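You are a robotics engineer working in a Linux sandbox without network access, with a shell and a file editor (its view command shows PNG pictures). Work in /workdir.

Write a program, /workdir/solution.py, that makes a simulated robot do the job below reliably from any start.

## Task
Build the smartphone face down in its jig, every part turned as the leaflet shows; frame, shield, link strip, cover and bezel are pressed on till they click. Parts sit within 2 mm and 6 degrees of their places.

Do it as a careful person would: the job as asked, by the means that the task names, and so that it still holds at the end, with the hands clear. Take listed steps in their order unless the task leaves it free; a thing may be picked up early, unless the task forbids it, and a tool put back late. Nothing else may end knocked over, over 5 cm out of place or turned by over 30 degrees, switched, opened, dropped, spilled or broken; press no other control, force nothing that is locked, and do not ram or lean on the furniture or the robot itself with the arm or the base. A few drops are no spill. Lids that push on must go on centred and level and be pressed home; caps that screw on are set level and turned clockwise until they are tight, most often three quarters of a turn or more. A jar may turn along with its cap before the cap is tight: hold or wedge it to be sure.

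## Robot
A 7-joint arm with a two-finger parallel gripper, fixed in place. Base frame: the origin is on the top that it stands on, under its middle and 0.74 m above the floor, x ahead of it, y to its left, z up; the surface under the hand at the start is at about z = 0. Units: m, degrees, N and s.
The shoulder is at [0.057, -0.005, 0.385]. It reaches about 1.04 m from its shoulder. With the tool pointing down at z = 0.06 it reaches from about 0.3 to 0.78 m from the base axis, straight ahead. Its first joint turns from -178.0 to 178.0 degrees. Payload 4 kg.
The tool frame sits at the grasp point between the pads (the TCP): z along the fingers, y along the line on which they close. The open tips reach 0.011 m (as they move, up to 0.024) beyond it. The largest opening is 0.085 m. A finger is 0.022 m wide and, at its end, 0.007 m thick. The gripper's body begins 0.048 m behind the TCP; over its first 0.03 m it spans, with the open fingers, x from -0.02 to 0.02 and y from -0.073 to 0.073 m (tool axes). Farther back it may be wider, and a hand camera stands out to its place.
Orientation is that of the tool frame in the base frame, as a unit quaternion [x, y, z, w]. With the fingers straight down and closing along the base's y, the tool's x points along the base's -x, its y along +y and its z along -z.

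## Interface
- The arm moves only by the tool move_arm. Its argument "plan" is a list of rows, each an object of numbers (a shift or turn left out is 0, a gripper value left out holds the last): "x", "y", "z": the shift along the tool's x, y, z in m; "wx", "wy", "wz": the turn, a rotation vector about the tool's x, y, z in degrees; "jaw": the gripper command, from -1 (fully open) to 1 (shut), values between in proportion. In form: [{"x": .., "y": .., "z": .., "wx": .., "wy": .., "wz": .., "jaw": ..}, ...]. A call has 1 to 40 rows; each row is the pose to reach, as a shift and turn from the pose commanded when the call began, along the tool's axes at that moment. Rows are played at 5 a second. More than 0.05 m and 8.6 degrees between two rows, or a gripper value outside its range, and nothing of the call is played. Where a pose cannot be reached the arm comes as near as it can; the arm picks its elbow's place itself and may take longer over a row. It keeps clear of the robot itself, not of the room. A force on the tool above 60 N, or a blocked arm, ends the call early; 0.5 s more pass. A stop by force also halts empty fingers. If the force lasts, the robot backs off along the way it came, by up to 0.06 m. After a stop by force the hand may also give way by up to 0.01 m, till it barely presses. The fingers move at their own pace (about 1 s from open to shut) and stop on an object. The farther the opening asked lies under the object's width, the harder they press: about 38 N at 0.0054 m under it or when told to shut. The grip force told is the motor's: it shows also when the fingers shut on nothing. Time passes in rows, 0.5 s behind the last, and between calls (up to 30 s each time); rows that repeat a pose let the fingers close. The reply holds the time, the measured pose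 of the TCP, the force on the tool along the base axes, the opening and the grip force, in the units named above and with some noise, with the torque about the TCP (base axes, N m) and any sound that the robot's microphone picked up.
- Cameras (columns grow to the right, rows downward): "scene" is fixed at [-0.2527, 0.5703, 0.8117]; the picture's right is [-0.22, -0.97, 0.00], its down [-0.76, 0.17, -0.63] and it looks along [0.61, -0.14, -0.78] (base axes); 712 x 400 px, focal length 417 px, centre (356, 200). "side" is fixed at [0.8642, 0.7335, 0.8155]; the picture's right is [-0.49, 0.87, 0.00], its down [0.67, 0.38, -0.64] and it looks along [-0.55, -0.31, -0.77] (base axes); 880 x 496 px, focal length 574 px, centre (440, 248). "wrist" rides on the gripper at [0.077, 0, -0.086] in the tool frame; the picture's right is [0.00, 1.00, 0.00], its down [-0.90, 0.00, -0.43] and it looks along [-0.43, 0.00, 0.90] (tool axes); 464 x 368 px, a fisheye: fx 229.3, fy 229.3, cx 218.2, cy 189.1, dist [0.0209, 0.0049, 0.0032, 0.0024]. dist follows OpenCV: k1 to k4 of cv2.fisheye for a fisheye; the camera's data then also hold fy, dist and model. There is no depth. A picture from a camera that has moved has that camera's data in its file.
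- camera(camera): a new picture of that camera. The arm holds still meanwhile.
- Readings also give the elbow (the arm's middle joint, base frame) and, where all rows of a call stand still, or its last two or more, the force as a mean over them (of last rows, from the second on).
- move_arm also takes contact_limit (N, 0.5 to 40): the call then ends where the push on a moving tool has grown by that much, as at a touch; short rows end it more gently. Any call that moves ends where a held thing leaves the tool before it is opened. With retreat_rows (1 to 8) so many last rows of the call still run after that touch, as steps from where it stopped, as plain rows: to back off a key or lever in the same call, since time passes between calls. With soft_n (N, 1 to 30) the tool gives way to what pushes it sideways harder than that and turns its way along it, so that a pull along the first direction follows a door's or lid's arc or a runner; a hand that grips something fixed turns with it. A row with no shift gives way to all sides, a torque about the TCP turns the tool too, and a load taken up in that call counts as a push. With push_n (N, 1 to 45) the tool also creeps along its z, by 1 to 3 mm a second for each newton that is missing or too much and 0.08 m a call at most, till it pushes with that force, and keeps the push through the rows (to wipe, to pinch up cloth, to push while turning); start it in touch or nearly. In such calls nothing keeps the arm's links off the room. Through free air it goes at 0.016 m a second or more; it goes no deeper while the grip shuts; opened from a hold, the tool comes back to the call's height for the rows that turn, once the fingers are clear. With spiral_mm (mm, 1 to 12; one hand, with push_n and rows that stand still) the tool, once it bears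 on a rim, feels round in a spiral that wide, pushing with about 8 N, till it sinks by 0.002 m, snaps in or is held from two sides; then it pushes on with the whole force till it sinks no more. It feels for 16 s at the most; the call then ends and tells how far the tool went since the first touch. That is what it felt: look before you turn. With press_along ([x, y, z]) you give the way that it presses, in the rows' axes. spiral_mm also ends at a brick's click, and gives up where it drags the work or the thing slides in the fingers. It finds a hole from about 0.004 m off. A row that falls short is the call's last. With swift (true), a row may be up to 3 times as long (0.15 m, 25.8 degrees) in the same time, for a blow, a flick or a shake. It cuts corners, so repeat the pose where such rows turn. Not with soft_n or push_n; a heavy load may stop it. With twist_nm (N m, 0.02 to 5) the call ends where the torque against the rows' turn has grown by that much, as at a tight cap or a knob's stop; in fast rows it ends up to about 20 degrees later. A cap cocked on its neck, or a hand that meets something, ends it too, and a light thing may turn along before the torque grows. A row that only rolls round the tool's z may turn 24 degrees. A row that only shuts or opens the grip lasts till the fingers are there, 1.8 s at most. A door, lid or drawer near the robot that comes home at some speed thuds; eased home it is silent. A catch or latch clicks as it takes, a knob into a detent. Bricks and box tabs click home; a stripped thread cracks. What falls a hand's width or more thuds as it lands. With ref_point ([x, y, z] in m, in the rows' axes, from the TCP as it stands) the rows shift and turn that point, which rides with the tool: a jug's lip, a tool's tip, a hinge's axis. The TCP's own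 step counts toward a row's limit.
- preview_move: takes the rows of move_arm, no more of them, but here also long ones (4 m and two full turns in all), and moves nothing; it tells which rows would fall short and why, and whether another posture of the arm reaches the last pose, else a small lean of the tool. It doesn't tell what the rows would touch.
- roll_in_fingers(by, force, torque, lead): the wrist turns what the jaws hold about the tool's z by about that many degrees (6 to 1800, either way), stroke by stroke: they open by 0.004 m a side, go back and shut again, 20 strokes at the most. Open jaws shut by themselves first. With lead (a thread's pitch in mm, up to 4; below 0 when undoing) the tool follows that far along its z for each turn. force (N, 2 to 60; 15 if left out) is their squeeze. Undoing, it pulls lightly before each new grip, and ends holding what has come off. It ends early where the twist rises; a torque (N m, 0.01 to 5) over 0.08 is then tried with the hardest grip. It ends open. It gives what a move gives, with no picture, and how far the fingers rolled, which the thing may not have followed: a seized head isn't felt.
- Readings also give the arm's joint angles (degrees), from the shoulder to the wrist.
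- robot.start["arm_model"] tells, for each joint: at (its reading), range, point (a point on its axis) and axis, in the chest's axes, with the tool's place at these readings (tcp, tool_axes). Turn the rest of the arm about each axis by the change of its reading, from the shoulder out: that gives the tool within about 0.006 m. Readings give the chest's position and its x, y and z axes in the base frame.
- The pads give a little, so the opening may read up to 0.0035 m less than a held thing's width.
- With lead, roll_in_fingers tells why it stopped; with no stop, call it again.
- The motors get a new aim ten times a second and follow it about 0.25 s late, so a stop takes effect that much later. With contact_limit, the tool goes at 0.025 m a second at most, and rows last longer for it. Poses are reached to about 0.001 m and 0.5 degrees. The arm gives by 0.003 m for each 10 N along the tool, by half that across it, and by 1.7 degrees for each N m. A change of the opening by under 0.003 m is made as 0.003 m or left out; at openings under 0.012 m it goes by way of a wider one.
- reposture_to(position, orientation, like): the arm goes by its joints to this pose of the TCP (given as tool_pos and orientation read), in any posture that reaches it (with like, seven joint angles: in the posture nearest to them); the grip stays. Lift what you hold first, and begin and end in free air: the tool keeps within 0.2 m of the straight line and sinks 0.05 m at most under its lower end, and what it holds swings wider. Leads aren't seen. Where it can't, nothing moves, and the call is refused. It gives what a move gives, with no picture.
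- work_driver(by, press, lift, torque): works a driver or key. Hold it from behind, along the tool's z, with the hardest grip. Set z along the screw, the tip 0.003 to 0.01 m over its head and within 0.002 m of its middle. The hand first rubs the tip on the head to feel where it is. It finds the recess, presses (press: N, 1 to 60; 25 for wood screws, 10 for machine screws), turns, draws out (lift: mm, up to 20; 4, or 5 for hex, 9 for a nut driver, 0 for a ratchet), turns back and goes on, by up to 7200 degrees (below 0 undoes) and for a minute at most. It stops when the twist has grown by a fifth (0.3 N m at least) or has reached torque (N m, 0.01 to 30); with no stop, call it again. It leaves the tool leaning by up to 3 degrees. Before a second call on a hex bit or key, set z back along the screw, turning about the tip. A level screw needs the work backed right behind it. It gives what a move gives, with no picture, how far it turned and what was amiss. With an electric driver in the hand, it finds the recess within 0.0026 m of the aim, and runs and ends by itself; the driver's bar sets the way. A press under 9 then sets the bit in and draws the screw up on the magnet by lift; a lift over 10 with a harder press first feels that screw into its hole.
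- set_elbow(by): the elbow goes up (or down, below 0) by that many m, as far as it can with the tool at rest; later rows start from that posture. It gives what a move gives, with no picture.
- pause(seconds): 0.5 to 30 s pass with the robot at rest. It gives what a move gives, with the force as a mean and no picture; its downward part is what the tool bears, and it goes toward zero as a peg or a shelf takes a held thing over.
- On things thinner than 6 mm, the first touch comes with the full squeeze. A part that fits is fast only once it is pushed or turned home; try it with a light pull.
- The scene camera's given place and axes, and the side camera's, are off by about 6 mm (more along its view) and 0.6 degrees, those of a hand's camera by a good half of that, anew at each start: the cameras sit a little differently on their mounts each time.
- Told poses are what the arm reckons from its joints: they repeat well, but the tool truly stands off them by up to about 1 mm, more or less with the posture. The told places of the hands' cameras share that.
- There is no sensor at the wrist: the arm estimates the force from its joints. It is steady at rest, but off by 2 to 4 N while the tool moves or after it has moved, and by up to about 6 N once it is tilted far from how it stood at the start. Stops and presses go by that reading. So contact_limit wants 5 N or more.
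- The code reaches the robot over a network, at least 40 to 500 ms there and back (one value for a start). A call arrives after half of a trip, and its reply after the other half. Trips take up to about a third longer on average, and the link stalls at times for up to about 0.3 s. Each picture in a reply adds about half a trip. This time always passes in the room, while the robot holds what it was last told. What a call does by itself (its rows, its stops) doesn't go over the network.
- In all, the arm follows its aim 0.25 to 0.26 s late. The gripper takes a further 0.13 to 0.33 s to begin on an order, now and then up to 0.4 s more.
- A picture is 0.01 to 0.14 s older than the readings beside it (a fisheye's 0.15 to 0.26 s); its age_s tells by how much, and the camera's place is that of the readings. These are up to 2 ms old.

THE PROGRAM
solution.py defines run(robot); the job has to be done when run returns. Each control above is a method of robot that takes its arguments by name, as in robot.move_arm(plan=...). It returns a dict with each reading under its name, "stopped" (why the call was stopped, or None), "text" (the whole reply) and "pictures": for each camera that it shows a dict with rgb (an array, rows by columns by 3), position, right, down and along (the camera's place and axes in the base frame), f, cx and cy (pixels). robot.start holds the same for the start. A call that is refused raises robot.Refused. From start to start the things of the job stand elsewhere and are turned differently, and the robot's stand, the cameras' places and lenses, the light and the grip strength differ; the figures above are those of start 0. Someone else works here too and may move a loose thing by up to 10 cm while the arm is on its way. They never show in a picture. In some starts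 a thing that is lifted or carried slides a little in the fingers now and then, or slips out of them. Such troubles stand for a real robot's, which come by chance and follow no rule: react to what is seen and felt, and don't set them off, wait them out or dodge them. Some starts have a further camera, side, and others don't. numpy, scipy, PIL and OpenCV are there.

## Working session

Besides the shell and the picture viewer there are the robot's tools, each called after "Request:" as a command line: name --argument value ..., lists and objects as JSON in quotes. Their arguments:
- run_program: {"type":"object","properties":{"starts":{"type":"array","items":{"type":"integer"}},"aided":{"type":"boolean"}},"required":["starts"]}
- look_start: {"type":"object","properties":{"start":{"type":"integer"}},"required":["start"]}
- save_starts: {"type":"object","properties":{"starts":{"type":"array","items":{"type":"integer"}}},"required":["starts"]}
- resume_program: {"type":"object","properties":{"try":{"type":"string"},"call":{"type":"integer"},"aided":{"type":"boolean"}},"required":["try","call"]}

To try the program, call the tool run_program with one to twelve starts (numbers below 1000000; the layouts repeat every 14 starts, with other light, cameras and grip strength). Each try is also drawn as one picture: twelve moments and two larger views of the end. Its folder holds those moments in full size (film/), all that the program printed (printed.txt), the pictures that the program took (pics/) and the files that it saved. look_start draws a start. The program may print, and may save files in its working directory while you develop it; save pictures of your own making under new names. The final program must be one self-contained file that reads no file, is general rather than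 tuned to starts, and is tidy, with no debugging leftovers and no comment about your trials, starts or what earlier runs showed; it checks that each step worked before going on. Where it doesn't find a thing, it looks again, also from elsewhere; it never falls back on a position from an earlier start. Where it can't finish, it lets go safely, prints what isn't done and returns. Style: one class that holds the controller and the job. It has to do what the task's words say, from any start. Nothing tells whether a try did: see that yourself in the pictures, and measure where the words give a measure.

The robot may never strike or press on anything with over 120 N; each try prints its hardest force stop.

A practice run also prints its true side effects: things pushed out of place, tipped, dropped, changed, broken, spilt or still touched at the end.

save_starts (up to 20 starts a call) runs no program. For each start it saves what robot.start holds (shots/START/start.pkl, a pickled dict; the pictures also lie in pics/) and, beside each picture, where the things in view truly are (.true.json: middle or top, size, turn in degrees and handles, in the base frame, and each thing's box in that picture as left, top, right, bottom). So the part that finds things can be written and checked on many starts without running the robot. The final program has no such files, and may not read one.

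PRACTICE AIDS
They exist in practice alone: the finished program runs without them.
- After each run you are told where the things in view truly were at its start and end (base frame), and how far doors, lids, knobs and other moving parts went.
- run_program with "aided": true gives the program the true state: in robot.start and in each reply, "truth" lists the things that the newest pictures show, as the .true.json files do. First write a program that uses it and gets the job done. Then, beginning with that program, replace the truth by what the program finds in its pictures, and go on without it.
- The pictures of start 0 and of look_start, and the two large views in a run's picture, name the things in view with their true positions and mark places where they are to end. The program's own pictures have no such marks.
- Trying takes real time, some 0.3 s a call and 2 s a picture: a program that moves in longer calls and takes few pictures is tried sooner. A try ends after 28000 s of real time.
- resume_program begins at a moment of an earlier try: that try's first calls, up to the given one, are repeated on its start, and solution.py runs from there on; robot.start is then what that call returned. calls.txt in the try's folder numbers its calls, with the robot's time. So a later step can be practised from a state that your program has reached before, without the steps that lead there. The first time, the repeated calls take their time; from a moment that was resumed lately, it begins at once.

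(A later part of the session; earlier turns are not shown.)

```bash
cd /workdir && cat src/00_head.py src/10_init.py src/30_arm.py
```

```text
"""Builds the smartphone in its jig, in the order and the turn that the leaflet shows."""
import contextlib
import functools
import itertools

import cv2
import numpy as np
from scipy.spatial.transform import Rotation

MM = 1e-3
DEG = np.pi / 180

# Typical look of each surface, and how far its hue may stray.
COLOURS = {
    'table': ((130, 157, 138), .06), 'tray': ((86, 108, 148), .11), 'dark': ((60, 61, 61), .09),
    'grey': ((175, 177, 178), .06), 'white': ((225, 222, 212), .06), 'red': ((190, 75, 63), .2),
    'orange': ((215, 145, 85), .15), 'yellow': ((222, 192, 62), .18), 'gold': ((215, 185, 85), .2),
    'copper': ((200, 120, 65), .19), 'teal': ((68, 142, 128), .13), 'green': ((60, 108, 74), .14),
    'blue': ((50, 80, 128), .15), 'slate': ((85, 85, 85), .07), 'steel': ((110, 110, 110), .08),
    'lens': ((60, 61, 61), .11),
}
# The surfaces that a plain face of some colour may be mistaken for.
LOOKALIKES = {'copper': ('orange',), 'gold': ('yellow',), 'dark': ('dark', 'slate'), 'grey': ('grey',)}

# The stands that are moulded into the small tray, by the part that each is made for: (x, y, width, length) in mm.
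STANDS = {
    'battery': (-95, 48, 43, 46), 'main board': (-5, 62, 43, 21), 'shield': (68, 62, 15, 16),
    'bezel': (-80, -14, 25, 12), 'loudspeaker': (-10, 0, 12, 12), 'charging board': (44, 0, 16, 12),
    'link strip': (108, -28, 8, 60), 'earpiece': (-108, -62, 17, 12), 'gold camera': (-58, -62, 10, 12),
    'silver camera': (-10, -62, 12, 12), 'motor': (40, -62, 10, 12),
}

# Each thing is a stack of plates: (x, y, width, length, bottom, top, colour), in mm from the middle of
# its underside, with y toward the top end of the phone. A length of 0 makes the plate a disc.
MODELS = {
    'jig': [(0, 0, 100, 166, 0, 13.3, 'slate'), (0, 0, 48, 112, 13.3, 20, 'red')]
    + [(a * 32.4, b * 57, 3.6, 20, 13.3, 26, 'white') for a in (-1, 1) for b in (-1, 1)]
    + [(a * 24.2, b * 65.3, 13, 3.4, 13.3, 26, 'white') for a in (-1, 1) for b in (-1, 1)],
    'display': [(0, 0, 60, 126, 0, 3, 'dark'), (0, 0, 55.3, 121.3, 3, 3, 'grey'), (0, 2.8, 46.5, 54.8, 3, 3, 'orange'),
                (0, -46.9, 22.2, 20.3, 3, 3, 'orange'), (0, -45, 9, 7.2, 3, 3, 'dark'), (0, 54.2, 5.8, 0, 3, 3, 'dark')],
    'frame': [(0, 0, 60, 126, 0, 2.5, 'grey')]
    + [(a * 17.7, -14.35, 8.8, 46.2, 2.5, 2.5, 'yellow') for a in (-1, 1)]
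    + [(a * 27.55, 0, 1.6, 123.4, 2.5, 5, 'dark') for a in (-1, 1)]
    + [(0, y, 53.5, 1.6, 2.5, 5, 'dark') for y in (-60.9, -43.3, 14.6, 43.7, 60.9)]
    + [(x, y, 1.6, 16, 2.5, 5, 'dark') for x, y in ((-10.35, -52.1), (12.4, -52.1), (-4.45, 52.3), (10.6, 52.3))],
    'motor': [(0, 0, 12.7, 14.8, 0, 5.8, 'grey'), (0, 0, 8.8, 0, 5.8, 5.8, 'red')],
    'charging board': [(0, 0, 20.1, 14.8, 0, 3, 'blue'), (-1.1, -4, 8.7, 6.8, 3, 4.7, 'grey'),
                       (0, 4.2, 10.1, 4, 3, 4.5, 'dark'), (0, 4.2, 8, 1.4, 4.5, 4.5, 'gold')],
    'loudspeaker': [(0, 0, 14.8, 14.8, 0, 5.7, 'dark'), (0, 0, 10.7, 11.3, 5.7, 5.7, 'grey'),
                    (0, 0, 7.6, 8.3, 5.7, 5.7, 'dark')],
    'silver camera': [(0, 0, 14.7, 14.6, 0, 5.2, 'grey'), (0, 0, 10.8, 0, 5.2, 7, 'dark')],
    'gold camera': [(0, 0, 12.6, 14.6, 0, 4.6, 'gold'), (0, 0, 8.1, 0, 4.6, 6.4, 'lens')],
    'earpiece': [(0, 0, 20.8, 14.7, 0, 5.6, 'white'), (0, 0, 14.4, 4.6, 5.6, 5.6, 'dark')],
    'main board': [(0, 0, 52.3, 26.2, 0, 3.5, 'green'), (-15.6, 0, 15.6, 16.6, 3.5, 5.6, 'dark'),
                   (3, 4.5, 8, 9.2, 3.5, 4.2, 'dark'), (17, -3, 13.8, 13.8, 3.5, 4.4, 'grey'),
                   (1, -8.5, 10.1, 4, 3.5, 4.5, 'dark'), (1, -8.5, 8, 1.4, 4.5, 4.5, 'gold')],
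    'battery': [(0, 0, 52.1, 54.7, 0, 5, 'dark'), (0, 23, 51.8, 8.7, 5, 5, 'yellow')],
    'shield': [(0, 0, 18.5, 19.5, 0, 2.8, 'copper')],
    'link strip': [(0, 0, 10, 62.6, 0, 1.5, 'orange')] + [(0, b * 34.1, 11.8, 5.8, 0, 2.4, 'grey') for b in (-1, 1)],
    'cover': [(0, 0, 60, 126, 0, 9, 'teal'), (10.6, 52.3, 27, 11, 9, 11, 'dark')],
    'bezel': [(0, 0, 30.1, 14.1, 0, 4.2, 'dark')] + [(a * 7.5, 0, 10.3, 0, 4.2, 4.2, 'steel') for a in (-1, 1)]
    + [(a * 7.5, 0, 8.2, 0, 4.2, 4.2, 'dark') for a in (-1, 1)],
    'small tray': [(0, 0, 300, 210, 0, 4, 'tray')] + [(*stand, 4, 11, 'tray') for stand in STANDS.values()]
    + [(a * 147.5, 0, 5, 210, 0, 11, 'tray') for a in (-1, 1)] + [(0, b * 102.5, 300, 5, 0, 11, 'tray') for b in (-1, 1)],
    'large tray': [(0, 0, 300, 190, 0, 4, 'tray'), (0, 0, 50, 116, 4, 11, 'tray'), (92, 0, 50, 116, 4, 11, 'tray')]
    + [(a * 147.5, 0, 5, 190, 0, 11, 'tray') for a in (-1, 1)] + [(0, b * 92.5, 300, 5, 0, 11, 'tray') for b in (-1, 1)],
}

# The steps: each part, what it is set on, and where on that (mm). All parts are turned as the jig is.
# The link strip only clicks with free room beneath it, so the main board waits on the battery till it has.
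STEPS = (
    ('display', 'jig', (0, 0, 20)),
    ('frame', 'display', (0, 0, 3)),
    ('motor', 'frame', (20, -52.1, 2.5)),
    ('charging board', 'frame', (1, -52.1, 2.5)),
    ('loudspeaker', 'frame', (-18.95, -52.1, 2.5)),
    ('silver camera', 'frame', (19.05, 52.3, 2.5)),
    ('gold camera', 'frame', (3.05, 52.3, 2.5)),
    ('earpiece', 'frame', (-16, 52.3, 2.5)),
    ('battery', 'frame', (0, -14.3, 2.5)),
    ('main board', 'battery', (0, 12, 5)),
    ('shield', 'main board', (-15.6, 0, 4.7)),
    ('link strip', 'main board', (1, -42.8, 4.8)),
    ('main board', 'frame', (0, 29.15, 2.5)),
    ('cover', 'frame', (0, 0, 2.5)),
    ('bezel', 'cover', (10.6, 52.3, 9.4)),
)
TRAYS = ('small tray', 'large tray')
PARTS = tuple(dict.fromkeys(step[0] for step in STEPS))
# In how many turns a thing looks the same.
SYMMETRY = {'loudspeaker': 4, 'silver camera': 4, 'motor': 2, 'gold camera': 2, 'earpiece': 2, 'shield': 2,
            'link strip': 2, 'bezel': 2, 'small tray': 2, 'large tray': 2}
# How high a part's sides are, where that is more than its lowest plate (mm).
FLANKS = {'charging board': 4.6, 'link strip': 1.5}
CLICKING = ('frame', 'shield', 'link strip', 'cover', 'bezel')
# The ways in which a small part may come to lie, as turns from upright: on its face, or on one of its edges.
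TUMBLES = ((0, 180, 0), (90, 0, 0), (-90, 0, 0), (0, 90, 0), (0, -90, 0))

FACE_DOWN = np.diag([-1.0, 1.0, -1.0, 1.0])
CAMERA = np.array([.077, 0, -.086])
PAD = np.array([0, 0, .02])
CRUISE = .048  # the height that clears all things on the bench
PLAY = .008  # how much wider than a part the fingers open to take it
RELEASE = .004  # and to let go of it
SQUEEZE = .0035  # how much narrower they are told to be while they hold it
PUSH_OPENING = .03  # the opening at which one finger of a leaning hand stands out enough to push
BLUNT = .0023  # the end of a finger that has no pad
PITCH_BITE = (0, 10, 20, 60), (0, .8, .6, -1.1)  # what a pitch of the hand (degrees) adds to a shallow grip's worth (mm)
HOVER = .0015  # how far above its seat a part rests before it clicks
SMALL = .035  # the length up to which a part can turn over as it falls
AWKWARD = 6  # the cost from which a grip is worth preparing for
LEAFLET = np.array([.21, .1485, .002])
CORNERS = np.array(list(itertools.product((-1, 1), repeat=3)))
EDGES = np.array([point for point in itertools.product(range(-3, 4), repeat=3) if sorted(map(abs, point))[1] == 3]) / 3


class Trouble(Exception):
    """A step went wrong in a way that a new attempt may mend."""


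class OutOfReach(Trouble):
    """The arm cannot get to a pose."""


class Stuck(Exception):
    """The job cannot go on."""


class PhoneBuilder:
    """The controller of the arm and the job that it does."""

    def __init__(self, robot):
        self.robot = robot
        self.attitudes = {name: self.build_attitudes(name) for name in MODELS}
        self.models = {name: attitudes[0] for name, attitudes in self.attitudes.items()}
        self.poses = {}
        self.seats = {name: (base, place) for name, base, place in reversed(STEPS)}
        self.fitted, self.astray = set(), set()
        self.failed_holds = {name: [] for name in PARTS}
        self.shoved, self.overview = [], []
        self.table = 0.0
        self.snaps = 0
        self.cameras = [name for name in robot.start['pictures'] if name != 'wrist']
        self.held = self.held_width = self.grip = self.leaflet = None
        self.mount = np.eye(4)
        self.balance = np.ones(3, np.float32)
        chain, chest = robot.start['arm_model'], np.array(robot.start['chest position'])
        axes = np.array(chain['axis'])
        self.chain = list(zip(np.array(chain['point']) + chest, axes / np.linalg.norm(axes, axis=1)[:, None],
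                              np.radians(chain['at'])))
        self.limits = np.radians(chain['range'])
        self.chain_end = self.pose(chain['tcp'] + chest, Rotation.from_matrix(np.transpose(chain['tool_axes'])).as_rotvec())
        self.shoulder = np.append(self.chain[0][0][:2], chest[2])
        self.note(robot.start)
        self.aim = self.tool


    # ------------------------------------------------------------------ the arm's reach

    def forward(self, joints):
        """The tool's pose at these joint angles, and a point and the axis of each joint."""
        pose, points, axes = np.eye(4), [], []
        for (point, axis, zero), angle in zip(self.chain, joints):
            points.append(self.apply(pose, point))
            axes.append(pose[:3, :3] @ axis)
            step = self.pose(turn=axis * (angle - zero))
            step[:3, 3] = point - step[:3, :3] @ point
            pose = pose @ step
        return pose @ self.chain_end, np.array(points), np.array(axes)

    def wrist_of(self, tool):
        """Where the wrist's middle is, seen from the shoulder."""
        return tool[..., :3, 3] - .3095 * tool[..., :3, 2] - self.shoulder

    def postures(self, tool):
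        """Joint angles with the elbow up that reach a pose clear of their stops and of the leaflet, best first."""
        wrist = self.wrist_of(tool)
        if not .247 < np.linalg.norm(wrist) < .729:
            return
        bearing, free = np.arctan2(wrist[1], wrist[0]), [0, 1, 3, 4, 5, 6]
        for swivel in np.array([0, -.3, .3, -.6, -.9]) * (1 if bearing > 0 else -1):
            joints = np.array([bearing, .6, swivel, 1.6, 0, .9, self.yaw_of(tool @ FACE_DOWN) - bearing + np.pi])
            for _ in range(40):
                pose, points, axes = self.forward(joints)
                error = np.r_[tool[:3, 3] - pose[:3, 3], .3 * cv2.Rodrigues(tool[:3, :3] @ pose[:3, :3].T)[0].ravel()]
                if np.linalg.norm(error) < 1e-4:
                    joints = (joints + np.pi) % (2 * np.pi) - np.pi
                    inside = (joints > self.limits[:, 0] + 3 * DEG) & (joints < self.limits[:, 1] - 3 * DEG)
                    if inside.all() and self.leaflet_gap(joints) > .025:
                        yield joints
                    break
                jacobian = np.c_[np.cross(axes, pose[:3, 3] - points), .3 * axes].T[:, free]
                step = jacobian.T @ np.linalg.solve(jacobian @ jacobian.T + 1e-5 * np.eye(6), error)
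                joints[free] += step * min(1, .4 / abs(step).max())
                joints[3] = max(joints[3], .05)

    def reaches(self, tool):
        """Whether the arm can take up a pose. Near the base, the robot is asked whether it would meet itself."""
        if next(self.postures(tool), None) is None:
            return False
        if np.linalg.norm(tool[:2, 3]) > .42:
            return True
        try:
            verdict = self.robot.preview_move(plan=self.rows_to([tool]))['text']
        except self.robot.Refused:
            return False
        return 'every row is in reach' in verdict or 'another posture' in verdict

    def leaflet_gap(self, joints):
        """How far the forearm, the hand and its camera stay from the leaflet."""
        if self.leaflet is None:
            return 1.0
        tool, points, _ = self.forward(joints)
        wrist = self.wrist_of(tool) + self.shoulder
        balls = np.r_[np.linspace(points[3], wrist, 5), np.linspace(wrist, self.apply(tool, np.array([0, 0, -.02])), 6),
                      [self.apply(tool, CAMERA)]]
        beyond = abs(self.apply(np.linalg.inv(self.leaflet), balls)) - LEAFLET
        return (np.linalg.norm(np.maximum(beyond, 0), axis=1) - np.r_[[.05] * 5, [.06] * 6, .03]).min()

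    def hand_points(self, width):
        """Points on the edges of the hand and of its camera, along the tool's axes."""
        _, middles, halves = self.hand_boxes(None, width)
        return np.r_[(middles[:, None] + halves[:, None] * EDGES).reshape(-1, 3), CAMERA + .022 * EDGES]

    def corners_of(self, name):
        return (CORNERS + (0, 0, 1)) * self.models[name]['size'] / 2

    def load_points(self, tool):
        """Points on the edges of the hand, and the corners of what it holds."""
        points = self.hand_points(self.width)
        if self.held:
            points = np.r_[points, self.apply(self.grip, self.corners_of(self.held))]
        return self.apply(tool, points)

    def lowest(self, tool):
        return self.load_points(tool)[:, 2].min() - self.table

    def lifted(self, tool):
        """The pose, raised as far as it takes to pass over all that lies on the table."""
        return self.shifted(tool, (0, 0, max(0, CRUISE - self.lowest(tool))))

    # ------------------------------------------------------------------ moving

    def note(self, reply):
        self.tool = self.pose(reply['tool_pos'], Rotation.from_quat(reply['orientation']).as_rotvec())
        self.joints = np.radians(reply['joint angles'])
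        self.width, self.force = reply['width'], np.array(reply.get('mean force', reply['force']))
        self.reply = reply
        if self.held:
            self.place(self.held, self.tool @ self.grip)

    def command(self, control, **arguments):
        """Uses one of the robot's controls and keeps the readings that come back."""
        try:
            self.note(getattr(self.robot, control)(**arguments))
        except self.robot.Refused as refusal:
            raise OutOfReach(f'{control} was refused: {refusal}') from None
        self.snaps += self.reply['text'].count('snap')
        if self.reply['stopped']:
            self.aim = self.tool
        if self.held and (self.reply['gripper_force'] < 1.5 or self.width < self.held_width - 1.5 * MM):
            name, self.held = self.held, None
            self.let_lie(name)
            self.astray.add(name)
            raise Trouble(f'the {name} slipped out of the fingers')

    def rows_to(self, poses):
        return [dict(zip(('x', 'y', 'z', 'wx', 'wy', 'wz'), np.r_[shift, turn / DEG].tolist()))
                for shift, turn in (self.gap(self.aim, pose) for pose in poses)]

    def follow(self, poses, **options):
        """Moves the tool through poses, one for each row, and keeps track of the pose that the arm is aiming at."""
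        self.command('move_arm', plan=self.rows_to(poses), **options)
        if not self.reply['stopped']:
            self.aim = poses[-1]
            if np.linalg.norm(self.gap(self.tool, self.aim)[0]) > .008 + .0006 * np.linalg.norm(self.force):
                self.aim = self.tool

    def glide(self, target, step=.025, rest=0, **options):
        """Moves the tool in a straight line, by a step for each row, and lets it rest there for some rows."""
        shift, turn = self.gap(self.aim, target)
        count = min(40 - rest, int(max(np.linalg.norm(shift) / step, np.linalg.norm(turn) / (7 * DEG))) + 1)
        shares = np.minimum(np.arange(1, count + rest + 1) / count, 1)
        self.follow([self.aim @ self.pose(shift * share, turn * share) for share in shares], **options)

    def settle(self, target, tolerance=.3 * MM, tries=3):
        """Corrects the aim till the readings agree with the target."""
        for _ in range(tries):
            shift, turn = self.gap(self.tool, target)
            if np.linalg.norm(shift) < tolerance and np.linalg.norm(turn) < .4 * DEG:
                return
            self.glide(self.aim @ self.pose(.8 * shift, .8 * turn), rest=3)

    def swing(self, target, splits=3):
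        """Goes to a pose by the joints, in several hops where one would sag or graze the leaflet."""
        for goal in itertools.islice(self.postures(target), 3):
            path = np.linspace(self.joints, goal, 9)[1:-1]
            points = np.vstack([self.load_points(self.forward(joints)[0]) for joints in path])
            sags = points[:, 2].min() < self.table + .032 or self.headroom(points, self.held).min() < .005
            grazes = min(self.leaflet_gap(joints) for joints in path) < .015
            if splits and (sags or grazes):
                middle = self.lifted(self.forward(path[3])[0])
                if grazes:
                    middle = self.shifted(middle, .08 * self.leaflet[:3, 2])
                for spread in (0, .2, .4):
                    stop = self.shifted(middle, spread * middle[:3, 3] * (1, 1, 0))
                    if self.reaches(stop):
                        self.swing(stop, splits - 1)
                        return self.swing(target, splits - 1)
            try:
                self.command('reposture_to', position=target[:3, 3].tolist(), like=np.degrees(goal).tolist(),
                             orientation=Rotation.from_matrix(target[:3, :3]).as_quat().tolist())
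            except OutOfReach:
                continue
            if self.reply['stopped'] or np.linalg.norm(self.gap(self.tool, target)[0]) > 5 * MM:
                self.aim = self.tool
                raise Trouble(f'the arm did not arrive: {self.reply["stopped"]}')
            self.aim = target
            return
        raise OutOfReach('the arm finds no way there')

    def rise(self):
        """Goes straight up to cruising height."""
        if self.lowest(self.tool) < CRUISE - 3 * MM:
            self.glide(self.lifted(self.aim), step=.01)

    def climb(self, height):
        """Goes well up, with the elbow on top, from where the arm can turn every way."""
        self.glide(self.shifted(self.aim, (0, 0, max(0, height - self.lowest(self.aim)))))
        if abs(self.joints[2]) > 35 * DEG:
            self.command('set_elbow', by=.3)

    def travel(self, target):
        """Goes to cruising height over a pose, by a higher way where there is no low one."""
        self.rise()
        goal = self.lifted(target)
        try:
            self.swing(goal)
        except OutOfReach:
            self.climb(.16)
            self.swing(self.shifted(goal, (0, 0, .11)))
            self.glide(goal)
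            if np.linalg.norm(self.gap(self.tool, goal)[0]) > 5 * MM:
                raise

    def open_to(self, width):
        self.command('move_arm', plan=[{'jaw': float(np.clip(1 - width / .0425, -1, 1))}])

    # ------------------------------------------------------------------ looking

    def picture(self):
        """A picture from the hand camera, taken once the arm has come to rest."""
        self.command('pause', seconds=.5)
        picture = self.robot.camera(camera='wrist')['pictures']['wrist']
        return self.view_of(picture, self.hand_boxes(self.tool, self.width))

    def outward(self, point):
        """The axis to turn about so that fingers over a point lean away from the arm's base."""
        way = (point - self.shoulder)[:2]
        return np.array([way[1], -way[0], 0]) / np.linalg.norm(way)

    def spin_of(self, tool):
        """Roughly the last joint's angle at a pose."""
        wrist = self.wrist_of(tool)
        return (self.yaw_of(tool @ FACE_DOWN) - np.arctan2(wrist[1], wrist[0])) % (2 * np.pi) - np.pi

    def look_at(self, point, distance, side=0, spin=None, slant=17):
        """Takes a picture of a point from some degrees to one side, with the last joint near an angle.
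        The line of sight slants toward the fingers by some degrees, which brings the point toward the picture's middle.
        """
        spin = self.joints[6] if spin is None else spin
        sight = CAMERA + distance * Rotation.from_euler('yx', (-slant, side), degrees=True).apply((0, 0, 1))
        options = []
        for yaw, lean in itertools.product(range(0, 360, 10), (0, 12, 24, 36, 48, -12, -24)):
            tool = self.pose(turn=self.outward(point) * lean * DEG) @ self.pose(turn=(0, 0, yaw * DEG)) @ FACE_DOWN
            tool = self.lifted(self.shifted(tool, point - self.apply(tool, sight)))
            eye = self.apply(tool, CAMERA) - point
            flatness = max(0, np.arccos(eye[2] / np.linalg.norm(eye)) - 28 * DEG)
            options.append((abs(lean) * DEG + 1.5 * flatness + .2 * abs(self.spin_of(tool) - spin), tool))
        tools = (tool for _, tool in sorted(options, key=lambda option: option[0]) if self.reaches(tool))
        for tool in itertools.islice(tools, 0, 40, 3):
            with contextlib.suppress(OutOfReach):
                self.travel(tool)
                return dict(self.picture(), middle=point)
        raise OutOfReach('no place to look from')
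```

```bash
cd /workdir && cat src/60_job.py src/90_run.py dev.py
```

```text
    # ------------------------------------------------------------------ carrying parts

    def last_look(self, name, views):
        """The pose of the part under the hand. It must be where the earlier views showed it, as far as it is in sight."""
        noted, view = self.poses[name], self.picture()
        bodies = self.occluders(name, noted)
        edges = self.apply(noted, self.models[name]['points'])
        if self.hidden(edges, self.eye_of(view)[:3, 3], bodies + [view['hand']], 2 * MM).mean() > .8:
            return noted
        pose, share = self.fit(name, noted, [view], (4, 4, .02, .05, .05, 4), (6, 4, 3, 2, 2), bodies)
        self.log('last look', fmt(np.linalg.inv(noted) @ pose), share)
        faded = self.colour_score(name, noted, [view], bodies) < .5 * self.colour_score(name, noted, views, bodies)
        if faded or share < .3 or np.linalg.norm((pose - noted)[:3, 3]) > 3 * MM:
            raise Trouble(f'the {name} is no longer where it was')
        self.place(name, pose)
        return pose

    def take(self, name, plan, views):
        """Grips a part as planned and lifts it."""
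        self.log('PLAN', name, fmt(self.poses[name]), 'hold', fmt(plan['hold'] @ FACE_DOWN), *(f'{k} {plan[k]:.4f}' for k in ('cost', 'width', 'bite')))
        width = plan['width']
        self.open_to(width + PLAY)
        self.travel(self.poses[name] @ plan['hold'])
        pose = self.last_look(name, views)
        tool = self.shifted(pose @ plan['hold'], (0, 0, -np.clip(2.4 * MM - 2 * plan['bite'], 0, 1.2 * MM)))
        self.glide(self.shifted(tool, .008 * pose[:3, 2]), step=.012)
        self.glide(tool, step=2 * MM, rest=3, contact_limit=7)
        if not self.reply['stopped']:
            self.settle(tool, .5 * MM, 1)
        self.log('at grip', fmt(np.linalg.inv(tool) @ self.tool))
        self.open_to(width - SQUEEZE)
        if self.reply['gripper_force'] < 5:
            self.open_to(width + RELEASE)
            self.open_to(width - SQUEEZE - MM)
        self.log('closed', fmt(np.linalg.inv(tool) @ self.tool), self.width, self.reply['gripper_force'], self.force)
        if abs(self.width - width) > 2 * MM or self.reply['gripper_force'] < 2.5:
            self.open_to(width + PLAY)
            raise Trouble(f'the fingers missed the {name}')
        self.held, self.held_width = name, self.width
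        self.grip = self.squared(np.linalg.inv(self.tool) @ pose)
        self.glide(self.shifted(self.aim, (0, 0, .008)), step=.003)
        self.rise()

    def squared(self, grip):
        """A part's pose in the hand once the pads have centred it and laid its sides flat against them."""
        middle = self.pose((0, 0, self.models[self.held]['shape'][0, 5] / 2))
        grip = grip @ middle
        axis = grip[:3, np.argmax(abs(grip[1, :2]))]
        grip[:3, :3] = self.pose(turn=np.cross(axis * np.sign(axis[1]), (0, 1, 0)))[:3, :3] @ grip[:3, :3]
        grip[1, 3] = 0
        return grip @ np.linalg.inv(middle)

    def track_held(self, view):
        """Corrects the held part's pose in the hand from a picture, also after it has slid or swung in the fingers."""
        name = self.held
        crosswise = abs(self.grip[1, 0]) > .7
        spread = (.4, 3, .3, 3, .5, 1) if crosswise else (3, .4, .3, .5, 3, 1)
        tip = self.pose((0, 0, self.tip_reach(self.width)))
        fits = []
        for swing, slide in itertools.product((0, -10, 10), (0, -4, 4)):
            start = self.tool @ tip @ self.pose((slide * MM, 0, 0), (0, swing * DEG, 0)) @ np.linalg.inv(tip) @ self.grip
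            riders = [self.boxes_of(other, start @ np.linalg.inv(self.poses[name]) @ self.poses[other])
                      for other in self.fitted if self.rests_on(other, name)]
            pose, share = self.fit(name, start, [view], spread, (5, 4, 3, 2, 2), riders)
            fits.append((share / (1.3 if swing or slide else 1), pose))
            if fits[0][0] > .5:
                break
        share, pose = max(fits, key=lambda entry: entry[0])
        self.log('   grip', fmt(np.linalg.inv(self.poses[name]) @ pose), round(share, 2), len(fits))
        if share > .2:
            self.grip = np.linalg.inv(self.tool) @ pose
            self.place(name, pose)

    def rub(self, centre, radius):
        """Moves the tool once round a small level circle and back to its centre."""
        angles = np.linspace(0, 2.25 * np.pi, 10)
        self.follow([self.shifted(centre, (radius * np.cos(angle), radius * np.sin(angle), 0)) for angle in angles] + [centre] * 2)

    def set_in(self, name):
        """Carries the held part to its seat, lines it up by sight, lowers it and lets go."""
        rim = -self.headroom(self.underside(name, self.seat_of(name), 2 * MM), name).min()
        self.travel(self.seat_of(name) @ np.linalg.inv(self.grip))
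        for height in (rim + .003, rim + .0015):
            view = self.picture()
            self.track_held(view)
            if self.track_phone([view]) < .3:
                self.find_phone()
                self.travel(self.seat_of(name) @ np.linalg.inv(self.grip))
                self.track_phone([self.picture()])
            tool = self.seat_of(name) @ np.linalg.inv(self.grip)
            drop = max(0, -self.headroom(self.apply(tool, self.finger_points(self.width, RELEASE, half=.0105)), name).min())
            if drop > 5 * MM:
                raise Trouble(f'the {name} has shifted in the fingers')
            self.glide(self.shifted(tool, (0, 0, max(height, drop + MM))), step=.008, rest=2)
        floor = max(drop, HOVER if name in CLICKING else 0)
        self.log('above', 'rim', round(rim / MM, 1), 'drop', round(drop / MM, 1), fmt(np.linalg.inv(self.seat_of(name)) @ self.poses[name]))
        self.settle(self.shifted(tool, (0, 0, max(rim, floor) + .6 * MM)), .3 * MM, 4)
        for radius in (1.1 * MM, 1.8 * MM, 2.5 * MM, None):
            self.glide(self.shifted(self.aim, (0, 0, tool[2, 3] + floor - .8 * MM - self.aim[2, 3])), step=.7 * MM, rest=3, contact_limit=6)
            self.log('down', fmt(np.linalg.inv(self.seat_of(name)) @ self.poses[name]), self.force)
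            if radius is None or rim < floor + .8 * MM or self.tool[2, 3] < tool[2, 3] + floor + min(1.3 * MM, (rim - floor) / 2):
                break
            self.rub(self.shifted(tool, (0, 0, self.tool[2, 3] - 1.2 * MM - tool[2, 3])), radius)
            self.glide(self.shifted(self.tool, (0, 0, -.5 * MM)))
        self.release()
        self.place(name, self.seat_of(name))

    def release(self):
        self.held = None
        self.open_to(self.held_width + RELEASE)
        self.glide(self.shifted(self.aim, (0, 0, .008)), step=.003)
        self.rise()

    def set_down(self, spot=None):
        """Puts the held part down gently, on a spot or else right where it is."""
        name = self.held
        if spot is not None:
            self.travel(spot @ np.linalg.inv(self.grip))
            if self.upright(name) and spot[2, 2] > .9:
                self.track_held(self.picture())
            self.glide(self.lifted(spot @ np.linalg.inv(self.grip)))
        points = np.r_[self.underside(name, self.poses[name]), self.apply(self.poses[name], self.corners_of(name)),
                       self.apply(self.tool, self.finger_points(self.width, RELEASE))]
        fall = self.headroom(points, name).min()
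        self.glide(self.shifted(self.aim, (0, 0, min(0, .005 - fall))), step=.008)
        self.glide(self.shifted(self.aim, (0, 0, -.001 - min(fall, .005))), step=MM, rest=2, contact_limit=6)
        self.log('set down', name, fmt(self.poses[name]), round(fall / MM, 1))
        self.release()
        self.let_lie(name)

    def let_go(self):
        """Leaves the hand empty and raised."""
        if self.held:
            name = self.held
            spots = (spot for spot in self.free_spots(name) if self.held and self.reaches(spot @ np.linalg.inv(self.grip)))
            for spot in itertools.islice(spots, 4):
                with contextlib.suppress(Trouble):
                    self.set_down(spot)
        with contextlib.suppress(Trouble):
            if self.held:
                self.set_down()
        with contextlib.suppress(Trouble):
            self.rise()

    # ------------------------------------------------------------------ pushing parts

    def touch_pose(self, name, opening, move):
        """A pose of the tool with its tips on the middle of a part's top, from which it can make a move."""
        pose, model = self.poses[name], self.models[name]
        height = model['shape'][self.top_plate(model, np.zeros((1, 2)))[0], 5] if name == 'cover' else model['size'][2]
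        top = self.pose(self.apply(pose, np.array([0, 0, height])), (0, 0, self.yaw_of(pose)))
        turns = np.arange(0, 360, 15 if opening else 90) * DEG
        options = []
        for turn, pitch in itertools.product(turns, np.array([0, -10, 10, -20, 20, -30, 30, -40, 40, -50, 50]) * DEG):
            tool = top @ self.hold_pose(opening, turn, 0, pitch)
            crowding = max(0, MM - self.headroom(self.apply(tool, self.finger_points(opening, 0)), name).min())
            stretch = max(np.linalg.norm(self.wrist_of(end)) for end in (tool, move @ tool))
            options.append((3 * abs(pitch) + 500 * crowding + 60 * max(0, stretch - .7) + .1 * abs(self.spin_of(tool) - self.joints[6]), tool))
        for _, tool in sorted(options, key=lambda option: option[0]):
            if all(self.reaches(end) for end in (tool, self.lifted(tool), move @ tool)):
                return tool
        raise OutOfReach(f'the {name} is out of reach')

    def slide(self, name, goal, beyond=0.0, wiggle=0.0):
        """Slides a part toward a pose with the finger tips resting on its top. They go some way beyond, as they slip."""
        pose = self.poses[name]
        self.shoved.append((name, goal))
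        shift = (goal - pose)[:3, 3] * (1, 1, 0)
        shift *= 1.2 + beyond / max(np.linalg.norm(shift), .5 * MM)
        turn = 1.2 * self.yaw_of(goal @ np.linalg.inv(pose))
        count = 4 + int(max(np.linalg.norm(shift) / (2.5 * MM), abs(turn) / (2.5 * DEG)))
        moves = [self.pose(pose[:3, 3] + share * shift, (0, 0, share * turn)) @ self.pose(-pose[:3, 3])
                 for share in np.linspace(0, 1, min(count, 40))]
        opening = max(0, min(.04, self.models[name]['size'][:2].min() - .026))
        self.open_to(opening)
        tool = self.touch_pose(name, opening, moves[-1])
        self.log('SLIDE', name, np.round(shift / MM, 1), round(turn / DEG), fmt(tool @ FACE_DOWN))
        self.travel(tool)
        self.glide(self.shifted(tool, (0, 0, .005)), step=.008)
        self.glide(self.shifted(tool, (0, 0, -.005)), step=.5 * MM, contact_limit=5)
        tool = self.shifted(tool, (0, 0, self.tool[2, 3] - 1.5 * MM - tool[2, 3]))
        self.follow([move @ tool for move in moves])
        self.log('slid', fmt(np.linalg.inv(self.aim) @ self.tool), self.force)
        if wiggle:
            self.rub(self.aim, wiggle)
        self.glide(self.shifted(self.aim, (0, 0, .008)), step=.003)
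        self.rise()
        self.place(name, goal)

    def push(self, name, goal, start, finish):
        """Pushes one end of a long part sideways, so that it turns toward a pose."""
        self.log('PUSH', name, fmt(self.poses[name]), '->', fmt(goal), fmt(start @ FACE_DOWN))
        self.shoved.append((name, goal))
        self.open_to(PUSH_OPENING)
        self.travel(start)
        self.glide(self.shifted(start, (0, 0, .012)), step=.008)
        self.glide(start, step=1.5 * MM, rest=2, contact_limit=7)
        if not self.reply['stopped']:
            self.glide(finish, step=2 * MM, rest=2, contact_limit=12)
            self.place(name, goal)
            self.glide(self.shifted(self.aim, .15 * (start - finish)[:3, 3]))
        self.glide(self.shifted(self.aim, -.012 * start[:3, 2]), step=.004)
        self.rise()

    def press(self, name, force):
        """Presses on the middle of a part with the shut fingers."""
        self.open_to(0)
        tool = self.touch_pose(name, 0, np.eye(4))
        self.travel(tool)
        self.glide(self.shifted(tool, (0, 0, .004)), step=.008)
        self.glide(self.shifted(tool, (0, 0, -.004 - force / 2000)), step=.6 * MM, contact_limit=force)
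        self.log('pressed', name, fmt(np.linalg.inv(tool) @ self.tool), self.force)
        self.glide(self.shifted(self.aim, (0, 0, .008)), step=.002)
        self.rise()

    def press_strip(self, force):
        """Presses on the link strip with one finger while the other, on the shield, keeps the main board from tipping."""
        ends = self.apply(self.poses['main board'], np.array([(-10, 6, 7.5), (-3, -41, 7.5)]) * MM)
        way = ends[1] - ends[0]
        opening = np.linalg.norm(way) - .007
        self.open_to(opening)
        tools = [self.pose(ends.mean(0), (0, 0, np.arctan2(way[1], way[0]))) @ self.hold_pose(opening, turn) for turn in (-np.pi / 2, np.pi / 2)]
        tool = min(tools, key=lambda tool: abs(self.spin_of(tool)) + 10 * (not self.reaches(tool)))
        self.travel(tool)
        self.glide(self.shifted(tool, (0, 0, .003)), step=.008, rest=2)
        snaps, drift = self.snaps, np.zeros(3)
        for depth in np.arange(0, 40, 2) * MM:
            self.glide(self.shifted(tool, drift - (0, 0, depth)), step=1.5 * MM, rest=3)
            error = (tool - self.tool)[:3, 3]
            drift += np.clip(.5 * error * (1, 1, 0), -MM, MM)
            if self.snaps > snaps or self.force[2] > force or error[2] > .009 or self.reply['stopped']:
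                break
        self.log('pressed strip', round(depth / MM), np.round(error / MM, 1), self.force, self.snaps - snaps)
        self.glide(self.shifted(tool, (0, 0, .004)), step=3 * MM)
        self.rise()

    # ------------------------------------------------------------------ the job

    def carry(self, name, plan, views):
        """Carries a part to its seat or to the spot that the plan names. The hold counts as failed till that is done."""
        self.failed_holds[name].append(plan['hold'])
        self.take(name, plan, views)
        if 'spot' in plan:
            self.set_down(plan['spot'])
        else:
            self.set_in(name)
        self.failed_holds[name].clear()

    def move(self, name, plan, views):
        """Carries a part as planned; or slides or pushes it, where it is hard to take."""
        pose, shove = self.poses[name], None
        hardness = self.awkwardness(name, pose) if not plan or plan['cost'] > AWKWARD else 0
        if not plan or hardness > AWKWARD and sum(other == name for other, _ in self.shoved) < 6:
            shove = self.plan_shove(name)
        self.log('carry', name, plan and round(plan['cost'], 1), 'hardness', round(hardness, 1), 'shove', shove and round(shove[0], 1))
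        if shove and (not plan or shove[0] < hardness - 1.5):
            shove[1]()
        elif plan:
            self.carry(name, plan, views)
        else:
            raise Trouble(f'the fingers find no room at the {name}')

    def in_the_way(self, name):
        """The loose parts that lie on a part or on the phone."""
        return [other for other in self.lying_on(name) + self.lying_on('jig') if other != name]

    def bring(self, name, views):
        """Sets a part on its seat, or else does one thing that makes way for that."""
        for other in self.in_the_way(name)[:1]:
            views = self.locate(other)
            if other in self.in_the_way(name):
                self.move(other, self.plan_detour(other), views)
            return
        if self.upright(name):
            plan = self.plan_grip(name, self.poses[name], self.seat_of(name))
            if not plan or plan['cost'] > AWKWARD:
                plan = min(filter(None, (plan, self.plan_detour(name))), key=lambda option: option['cost'], default=None)
        else:
            near_phone = (abs(self.gap(self.poses['jig'], self.poses[name])[0]) < (.07, .1, 1)).all()
            cramped = near_phone != (len(self.failed_holds[name]) % 4 > 1)
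            plan = cramped and self.plan_detour(name) or self.plan_righting(name) or self.plan_detour(name)
        self.move(name, plan, views)

    def sits_well(self, name, views, hovering, slack):
        """Whether a part lies on its seat, or just over it before it clicks, and not on a wall beside it.
        A small part may hide the wall of its pocket from the side, so it is also seen from straight above.
        """
        base = self.seats[name][0]
        pocketed = base == 'frame' and self.models[name]['size'].max() < SMALL
        if pocketed:
            views = views + [self.look_at(self.top_of(name, self.poses[name]), .135, slant=0)]
        aside, turned, lowest, highest = self.misfit(name, views)
        if pocketed and aside + (highest - lowest) / 2 > 1.9 * MM * slack or base == 'main board' and lowest < -3 * MM:
            return False
        return (aside < (1.2 if hovering else 1.5) * MM * slack and turned < (3 if hovering else 4) * DEG * slack
                and aside + highest < 3.3 * MM * slack + HOVER * hovering)

    def mend(self, name, views, attempt):
        """Sets a part in anew, or nudges it toward its seat, more firmly with each attempt."""
        turned = abs(self.yaw_of(np.linalg.inv(self.seat_of(name)) @ self.poses[name]))
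        if turned > 15 * DEG or attempt % 3 == 2 or self.seats[name][0] in ('main board', 'battery'):
            plan = self.plan_grip(name, self.poses[name], self.seat_of(name))
            if plan:
                return self.carry(name, plan, views)
        walled = self.seats[name][0] not in ('main board', 'battery')
        self.slide(name, self.seat_of(name), min(1 + 2 * attempt, 6) * MM * walled, 1.2 * MM * walled)

    def check_board(self):
        """Finds the main board anew, as nothing holds it on the battery, and lays it back there if it has slid far."""
        self.locate('main board')
        shift, turn = self.gap(self.seat_of('main board'), self.poses['main board'])
        self.log('BOARD', np.round(shift / MM, 1), np.round(turn / DEG, 1))
        if np.linalg.norm(shift) > 5 * MM or np.linalg.norm(turn) > 8 * DEG:
            self.install('main board')

    def install(self, name):
        """Works on a part till it is on its seat and, if it is one that clicks, has been heard to."""
        self.fitted.discard(name)
        base, snaps, presses, mends = self.seats[name][0], self.snaps, 0, 0
        for _ in range(26):
            try:
                self.open_to(.085)
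                for other in sorted(self.astray - {name}):
                    self.locate(other)
                waiting = name in CLICKING and self.snaps == snaps
                if base == 'main board':
                    if not waiting:
                        self.place(name, self.seat_of(name))
                        break
                    self.check_board()
                views = self.locate(name)
                slack = 1.7 if self.snaps > snaps or base == 'battery' else 1 + max(0, mends - 3) / 5
                if not self.upright(name) or self.distance_to_seat(name, self.poses[name]) > .006:
                    self.bring(name, views)
                elif not self.sits_well(name, views, waiting, slack):
                    self.log('MEND', name, mends)
                    mends += 1
                    self.mend(name, views, mends - 1)
                elif waiting:
                    presses += 1
                    if presses % 4 == 0:
                        self.mend(name, views, 2)
                    elif name == 'link strip':
                        self.press_strip(min(52, 43 + 3 * presses))
                    else:
                        self.press(name, min(40, 25 + 5 * presses))
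                else:
                    break
            except Trouble as trouble:
                print(f'{trouble}; trying again')
                self.let_go()
        else:
            raise Stuck(f'the {name} could not be put in its place')
        self.fitted.add(name)

    def check_inside(self):
        """Looks over the parts in the frame before they are covered, and sees to any that has come off its seat."""
        doubtful = []
        with contextlib.suppress(Trouble):
            views = [self.look_at(self.poses['frame'][:3, 3], .15, side) for side in (-17, 17)]
            self.track_phone(views)
            for name in [name for name in PARTS if self.seats[name][0] == 'frame' and name in self.fitted]:
                rating, pose = self.rate(name, self.poses[name], views, (2, 2, 1, 3, 3, 5), (4, 3, 2, 2))
                self.log('CHECK', name, round(rating, 2), fmt(np.linalg.inv(self.seat_of(name)) @ pose))
                if rating < .36 or self.distance_to_seat(name, pose) > 1.7 * MM:
                    doubtful.append(name)
        for name in doubtful:
            self.install(name)

    def prepare(self):
        """Gets to know the bench."""
        for attempt in range(3):
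            try:
                self.calibrate(self.find_jig())
                break
            except Trouble:
                if attempt == 2:
                    raise
        self.survey()
        self.find_leaflet()
        self.find_trays()
        self.take_stock()

    def build(self):
        """Does the whole job, and leaves the hand empty and clear of it."""
        try:
            self.prepare()
            for name, base, place in STEPS:
                self.log('=====', name)
                if name == 'cover':
                    self.check_inside()
                self.seats[name] = base, place
                self.install(name)
            print('the phone is built')
        except (Trouble, Stuck) as trouble:
            print(f'{trouble}; not done: {", ".join(name for name in PARTS if name not in self.fitted)}')
        self.let_go()
        with contextlib.suppress(Trouble):
            self.open_to(.085)
            self.climb(.12)


def run(robot):
    PhoneBuilder(robot).build()

import pickle, time, base64, zlib, traceback
def fmt(T): return f"{np.round(T[:3,3]*1e3,2).tolist()} {Rotation.from_matrix(T[:3,:3]).as_euler('ZYX',degrees=True).round(1).tolist()}"
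BUDGET = 1900
class Dev(PhoneBuilder):
    calls = 0
    npic = 0
    def log(self, *a):
        with open('log.txt', 'a') as f: print(f"[{self.calls} t{self.reply['t']}]", *a, *([f'cpu {time.process_time():.0f}'] if a[0] == '=====' else []), file=f)
    def command(self, control, **k):
        if self.calls > BUDGET: raise SystemError('budget')
        try: super().command(control, **k)
        except Trouble as e:
            if not isinstance(e, OutOfReach): self.calls += 1; self.log('  SLIP', control, self.reply['stopped'], fmt(self.tool @ FACE_DOWN), self.width, self.reply['gripper_force']); raise
            self.log('  refused', e, k.get('position'), np.round(k.get('like', 0))); raise
        self.calls += 1
        r = self.reply
        extra = [l for l in r['text'].split('\n') if l.split(':')[0] not in KNOWN]
        with open('trace.txt', 'a') as f:
            print(self.calls, r['t'], control, len(k.get('plan', ())), {a: b for a, b in k.items() if a not in ('plan', 'position', 'orientation', 'like')}, fmt(self.tool @ FACE_DOWN), 'w', r['width'], r['gripper_force'], 'F', self.force.tolist(), 'q', r['joint angles'], r['stopped'], extra, file=f)
        if r['stopped'] or extra: self.log('  !', control, r['stopped'], extra)
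    def view_of(self, picture, hand=None):
        v = super().view_of(picture, hand); self.calls += 1; self.npic += 1
        v['id'] = self.calls
        pickle.dump(dict(picture=picture, tool=self.tool, width=self.width, hand=hand is not None, mount=self.mount, poses=dict(self.poses), held=self.held, grip=self.grip, fitted=set(self.fitted), att=self.att(), seats=dict(self.seats)), open(f'v{self.calls:04d}.pkl', 'wb'))
        return v
    def fit(self, name, pose, views, spread, *a, **k):
        T, s = super().fit(name, pose, views, spread, *a, **k)
        if 0: self.log('  fit', name, [v['id'] for v in views], spread, fmt(T), round(s, 2), ('mount ' + fmt(self.mount)) if k.get('calibrate') else '')
        return T, s
    def reaches(self, tool):
        r = super().reaches(tool)
        if next(self.postures(tool), None) is not None and np.linalg.norm(tool[:2, 3]) <= .42: self.calls += 1
        return r
    def install(self, name):
        self.command('pause', seconds=.5); self.checkpoint(name)
        return super().install(name)
    def prepare(self):
        self.quiet = 1; super().prepare(); self.quiet = 0
    def let_go(self):
        import sys
        self.log('TROUBLE', sys.exc_info()[1]); super().let_go()
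    def att(self): return {n: k for n in self.models for k, a in enumerate(self.attitudes[n]) if a is self.models[n] and k}
    def checkpoint(self, tag):
        st = {k: v for k, v in self.__dict__.items() if k not in ('robot', 'models', 'reply', 'attitudes') and not callable(v)}
        st['atts'] = self.att()
        pickle.dump(st, open(f'ck_{self.calls:04d}_{tag}.pkl'.replace(' ', '_'), 'wb'))
    @classmethod
    def make(cls, robot, state):
        if state is None: return cls(robot)
        self = cls.__new__(cls); self.robot = robot
        self.attitudes = {name: self.build_attitudes(name) for name in MODELS}; self.models = {name: a[0] for name, a in self.attitudes.items()}; self.astray = set(); self.shoved = []
        self.__dict__.update(pickle.loads(zlib.decompress(base64.b64decode(state))))
        for n, k in getattr(self, 'atts', {}).items(): self.models[n] = self.attitudes[n][k]
        if 'tool_pos' in robot.start: self.note(robot.start)
        if not hasattr(self, 'aim'): self.aim = self.tool
        return self
KNOWN = {'stops so far','t','tool_pos','orientation','force','mean force','moment','width','gripper_force','joint angles','elbow',"joints allow a turn about the tool's z of",'chest position','chest axes'}
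def tr(b,*keys):
    r=b.robot.camera(camera='wrist'); b.calls+=1
    T=r.get('truth') or []
    if isinstance(T,dict): T=T.get('things',T)
    for t in T:
        if any(k in t['name'] for k in keys): b.log('   TRUE',{k:v for k,v in t.items() if k not in('box','size')})
```

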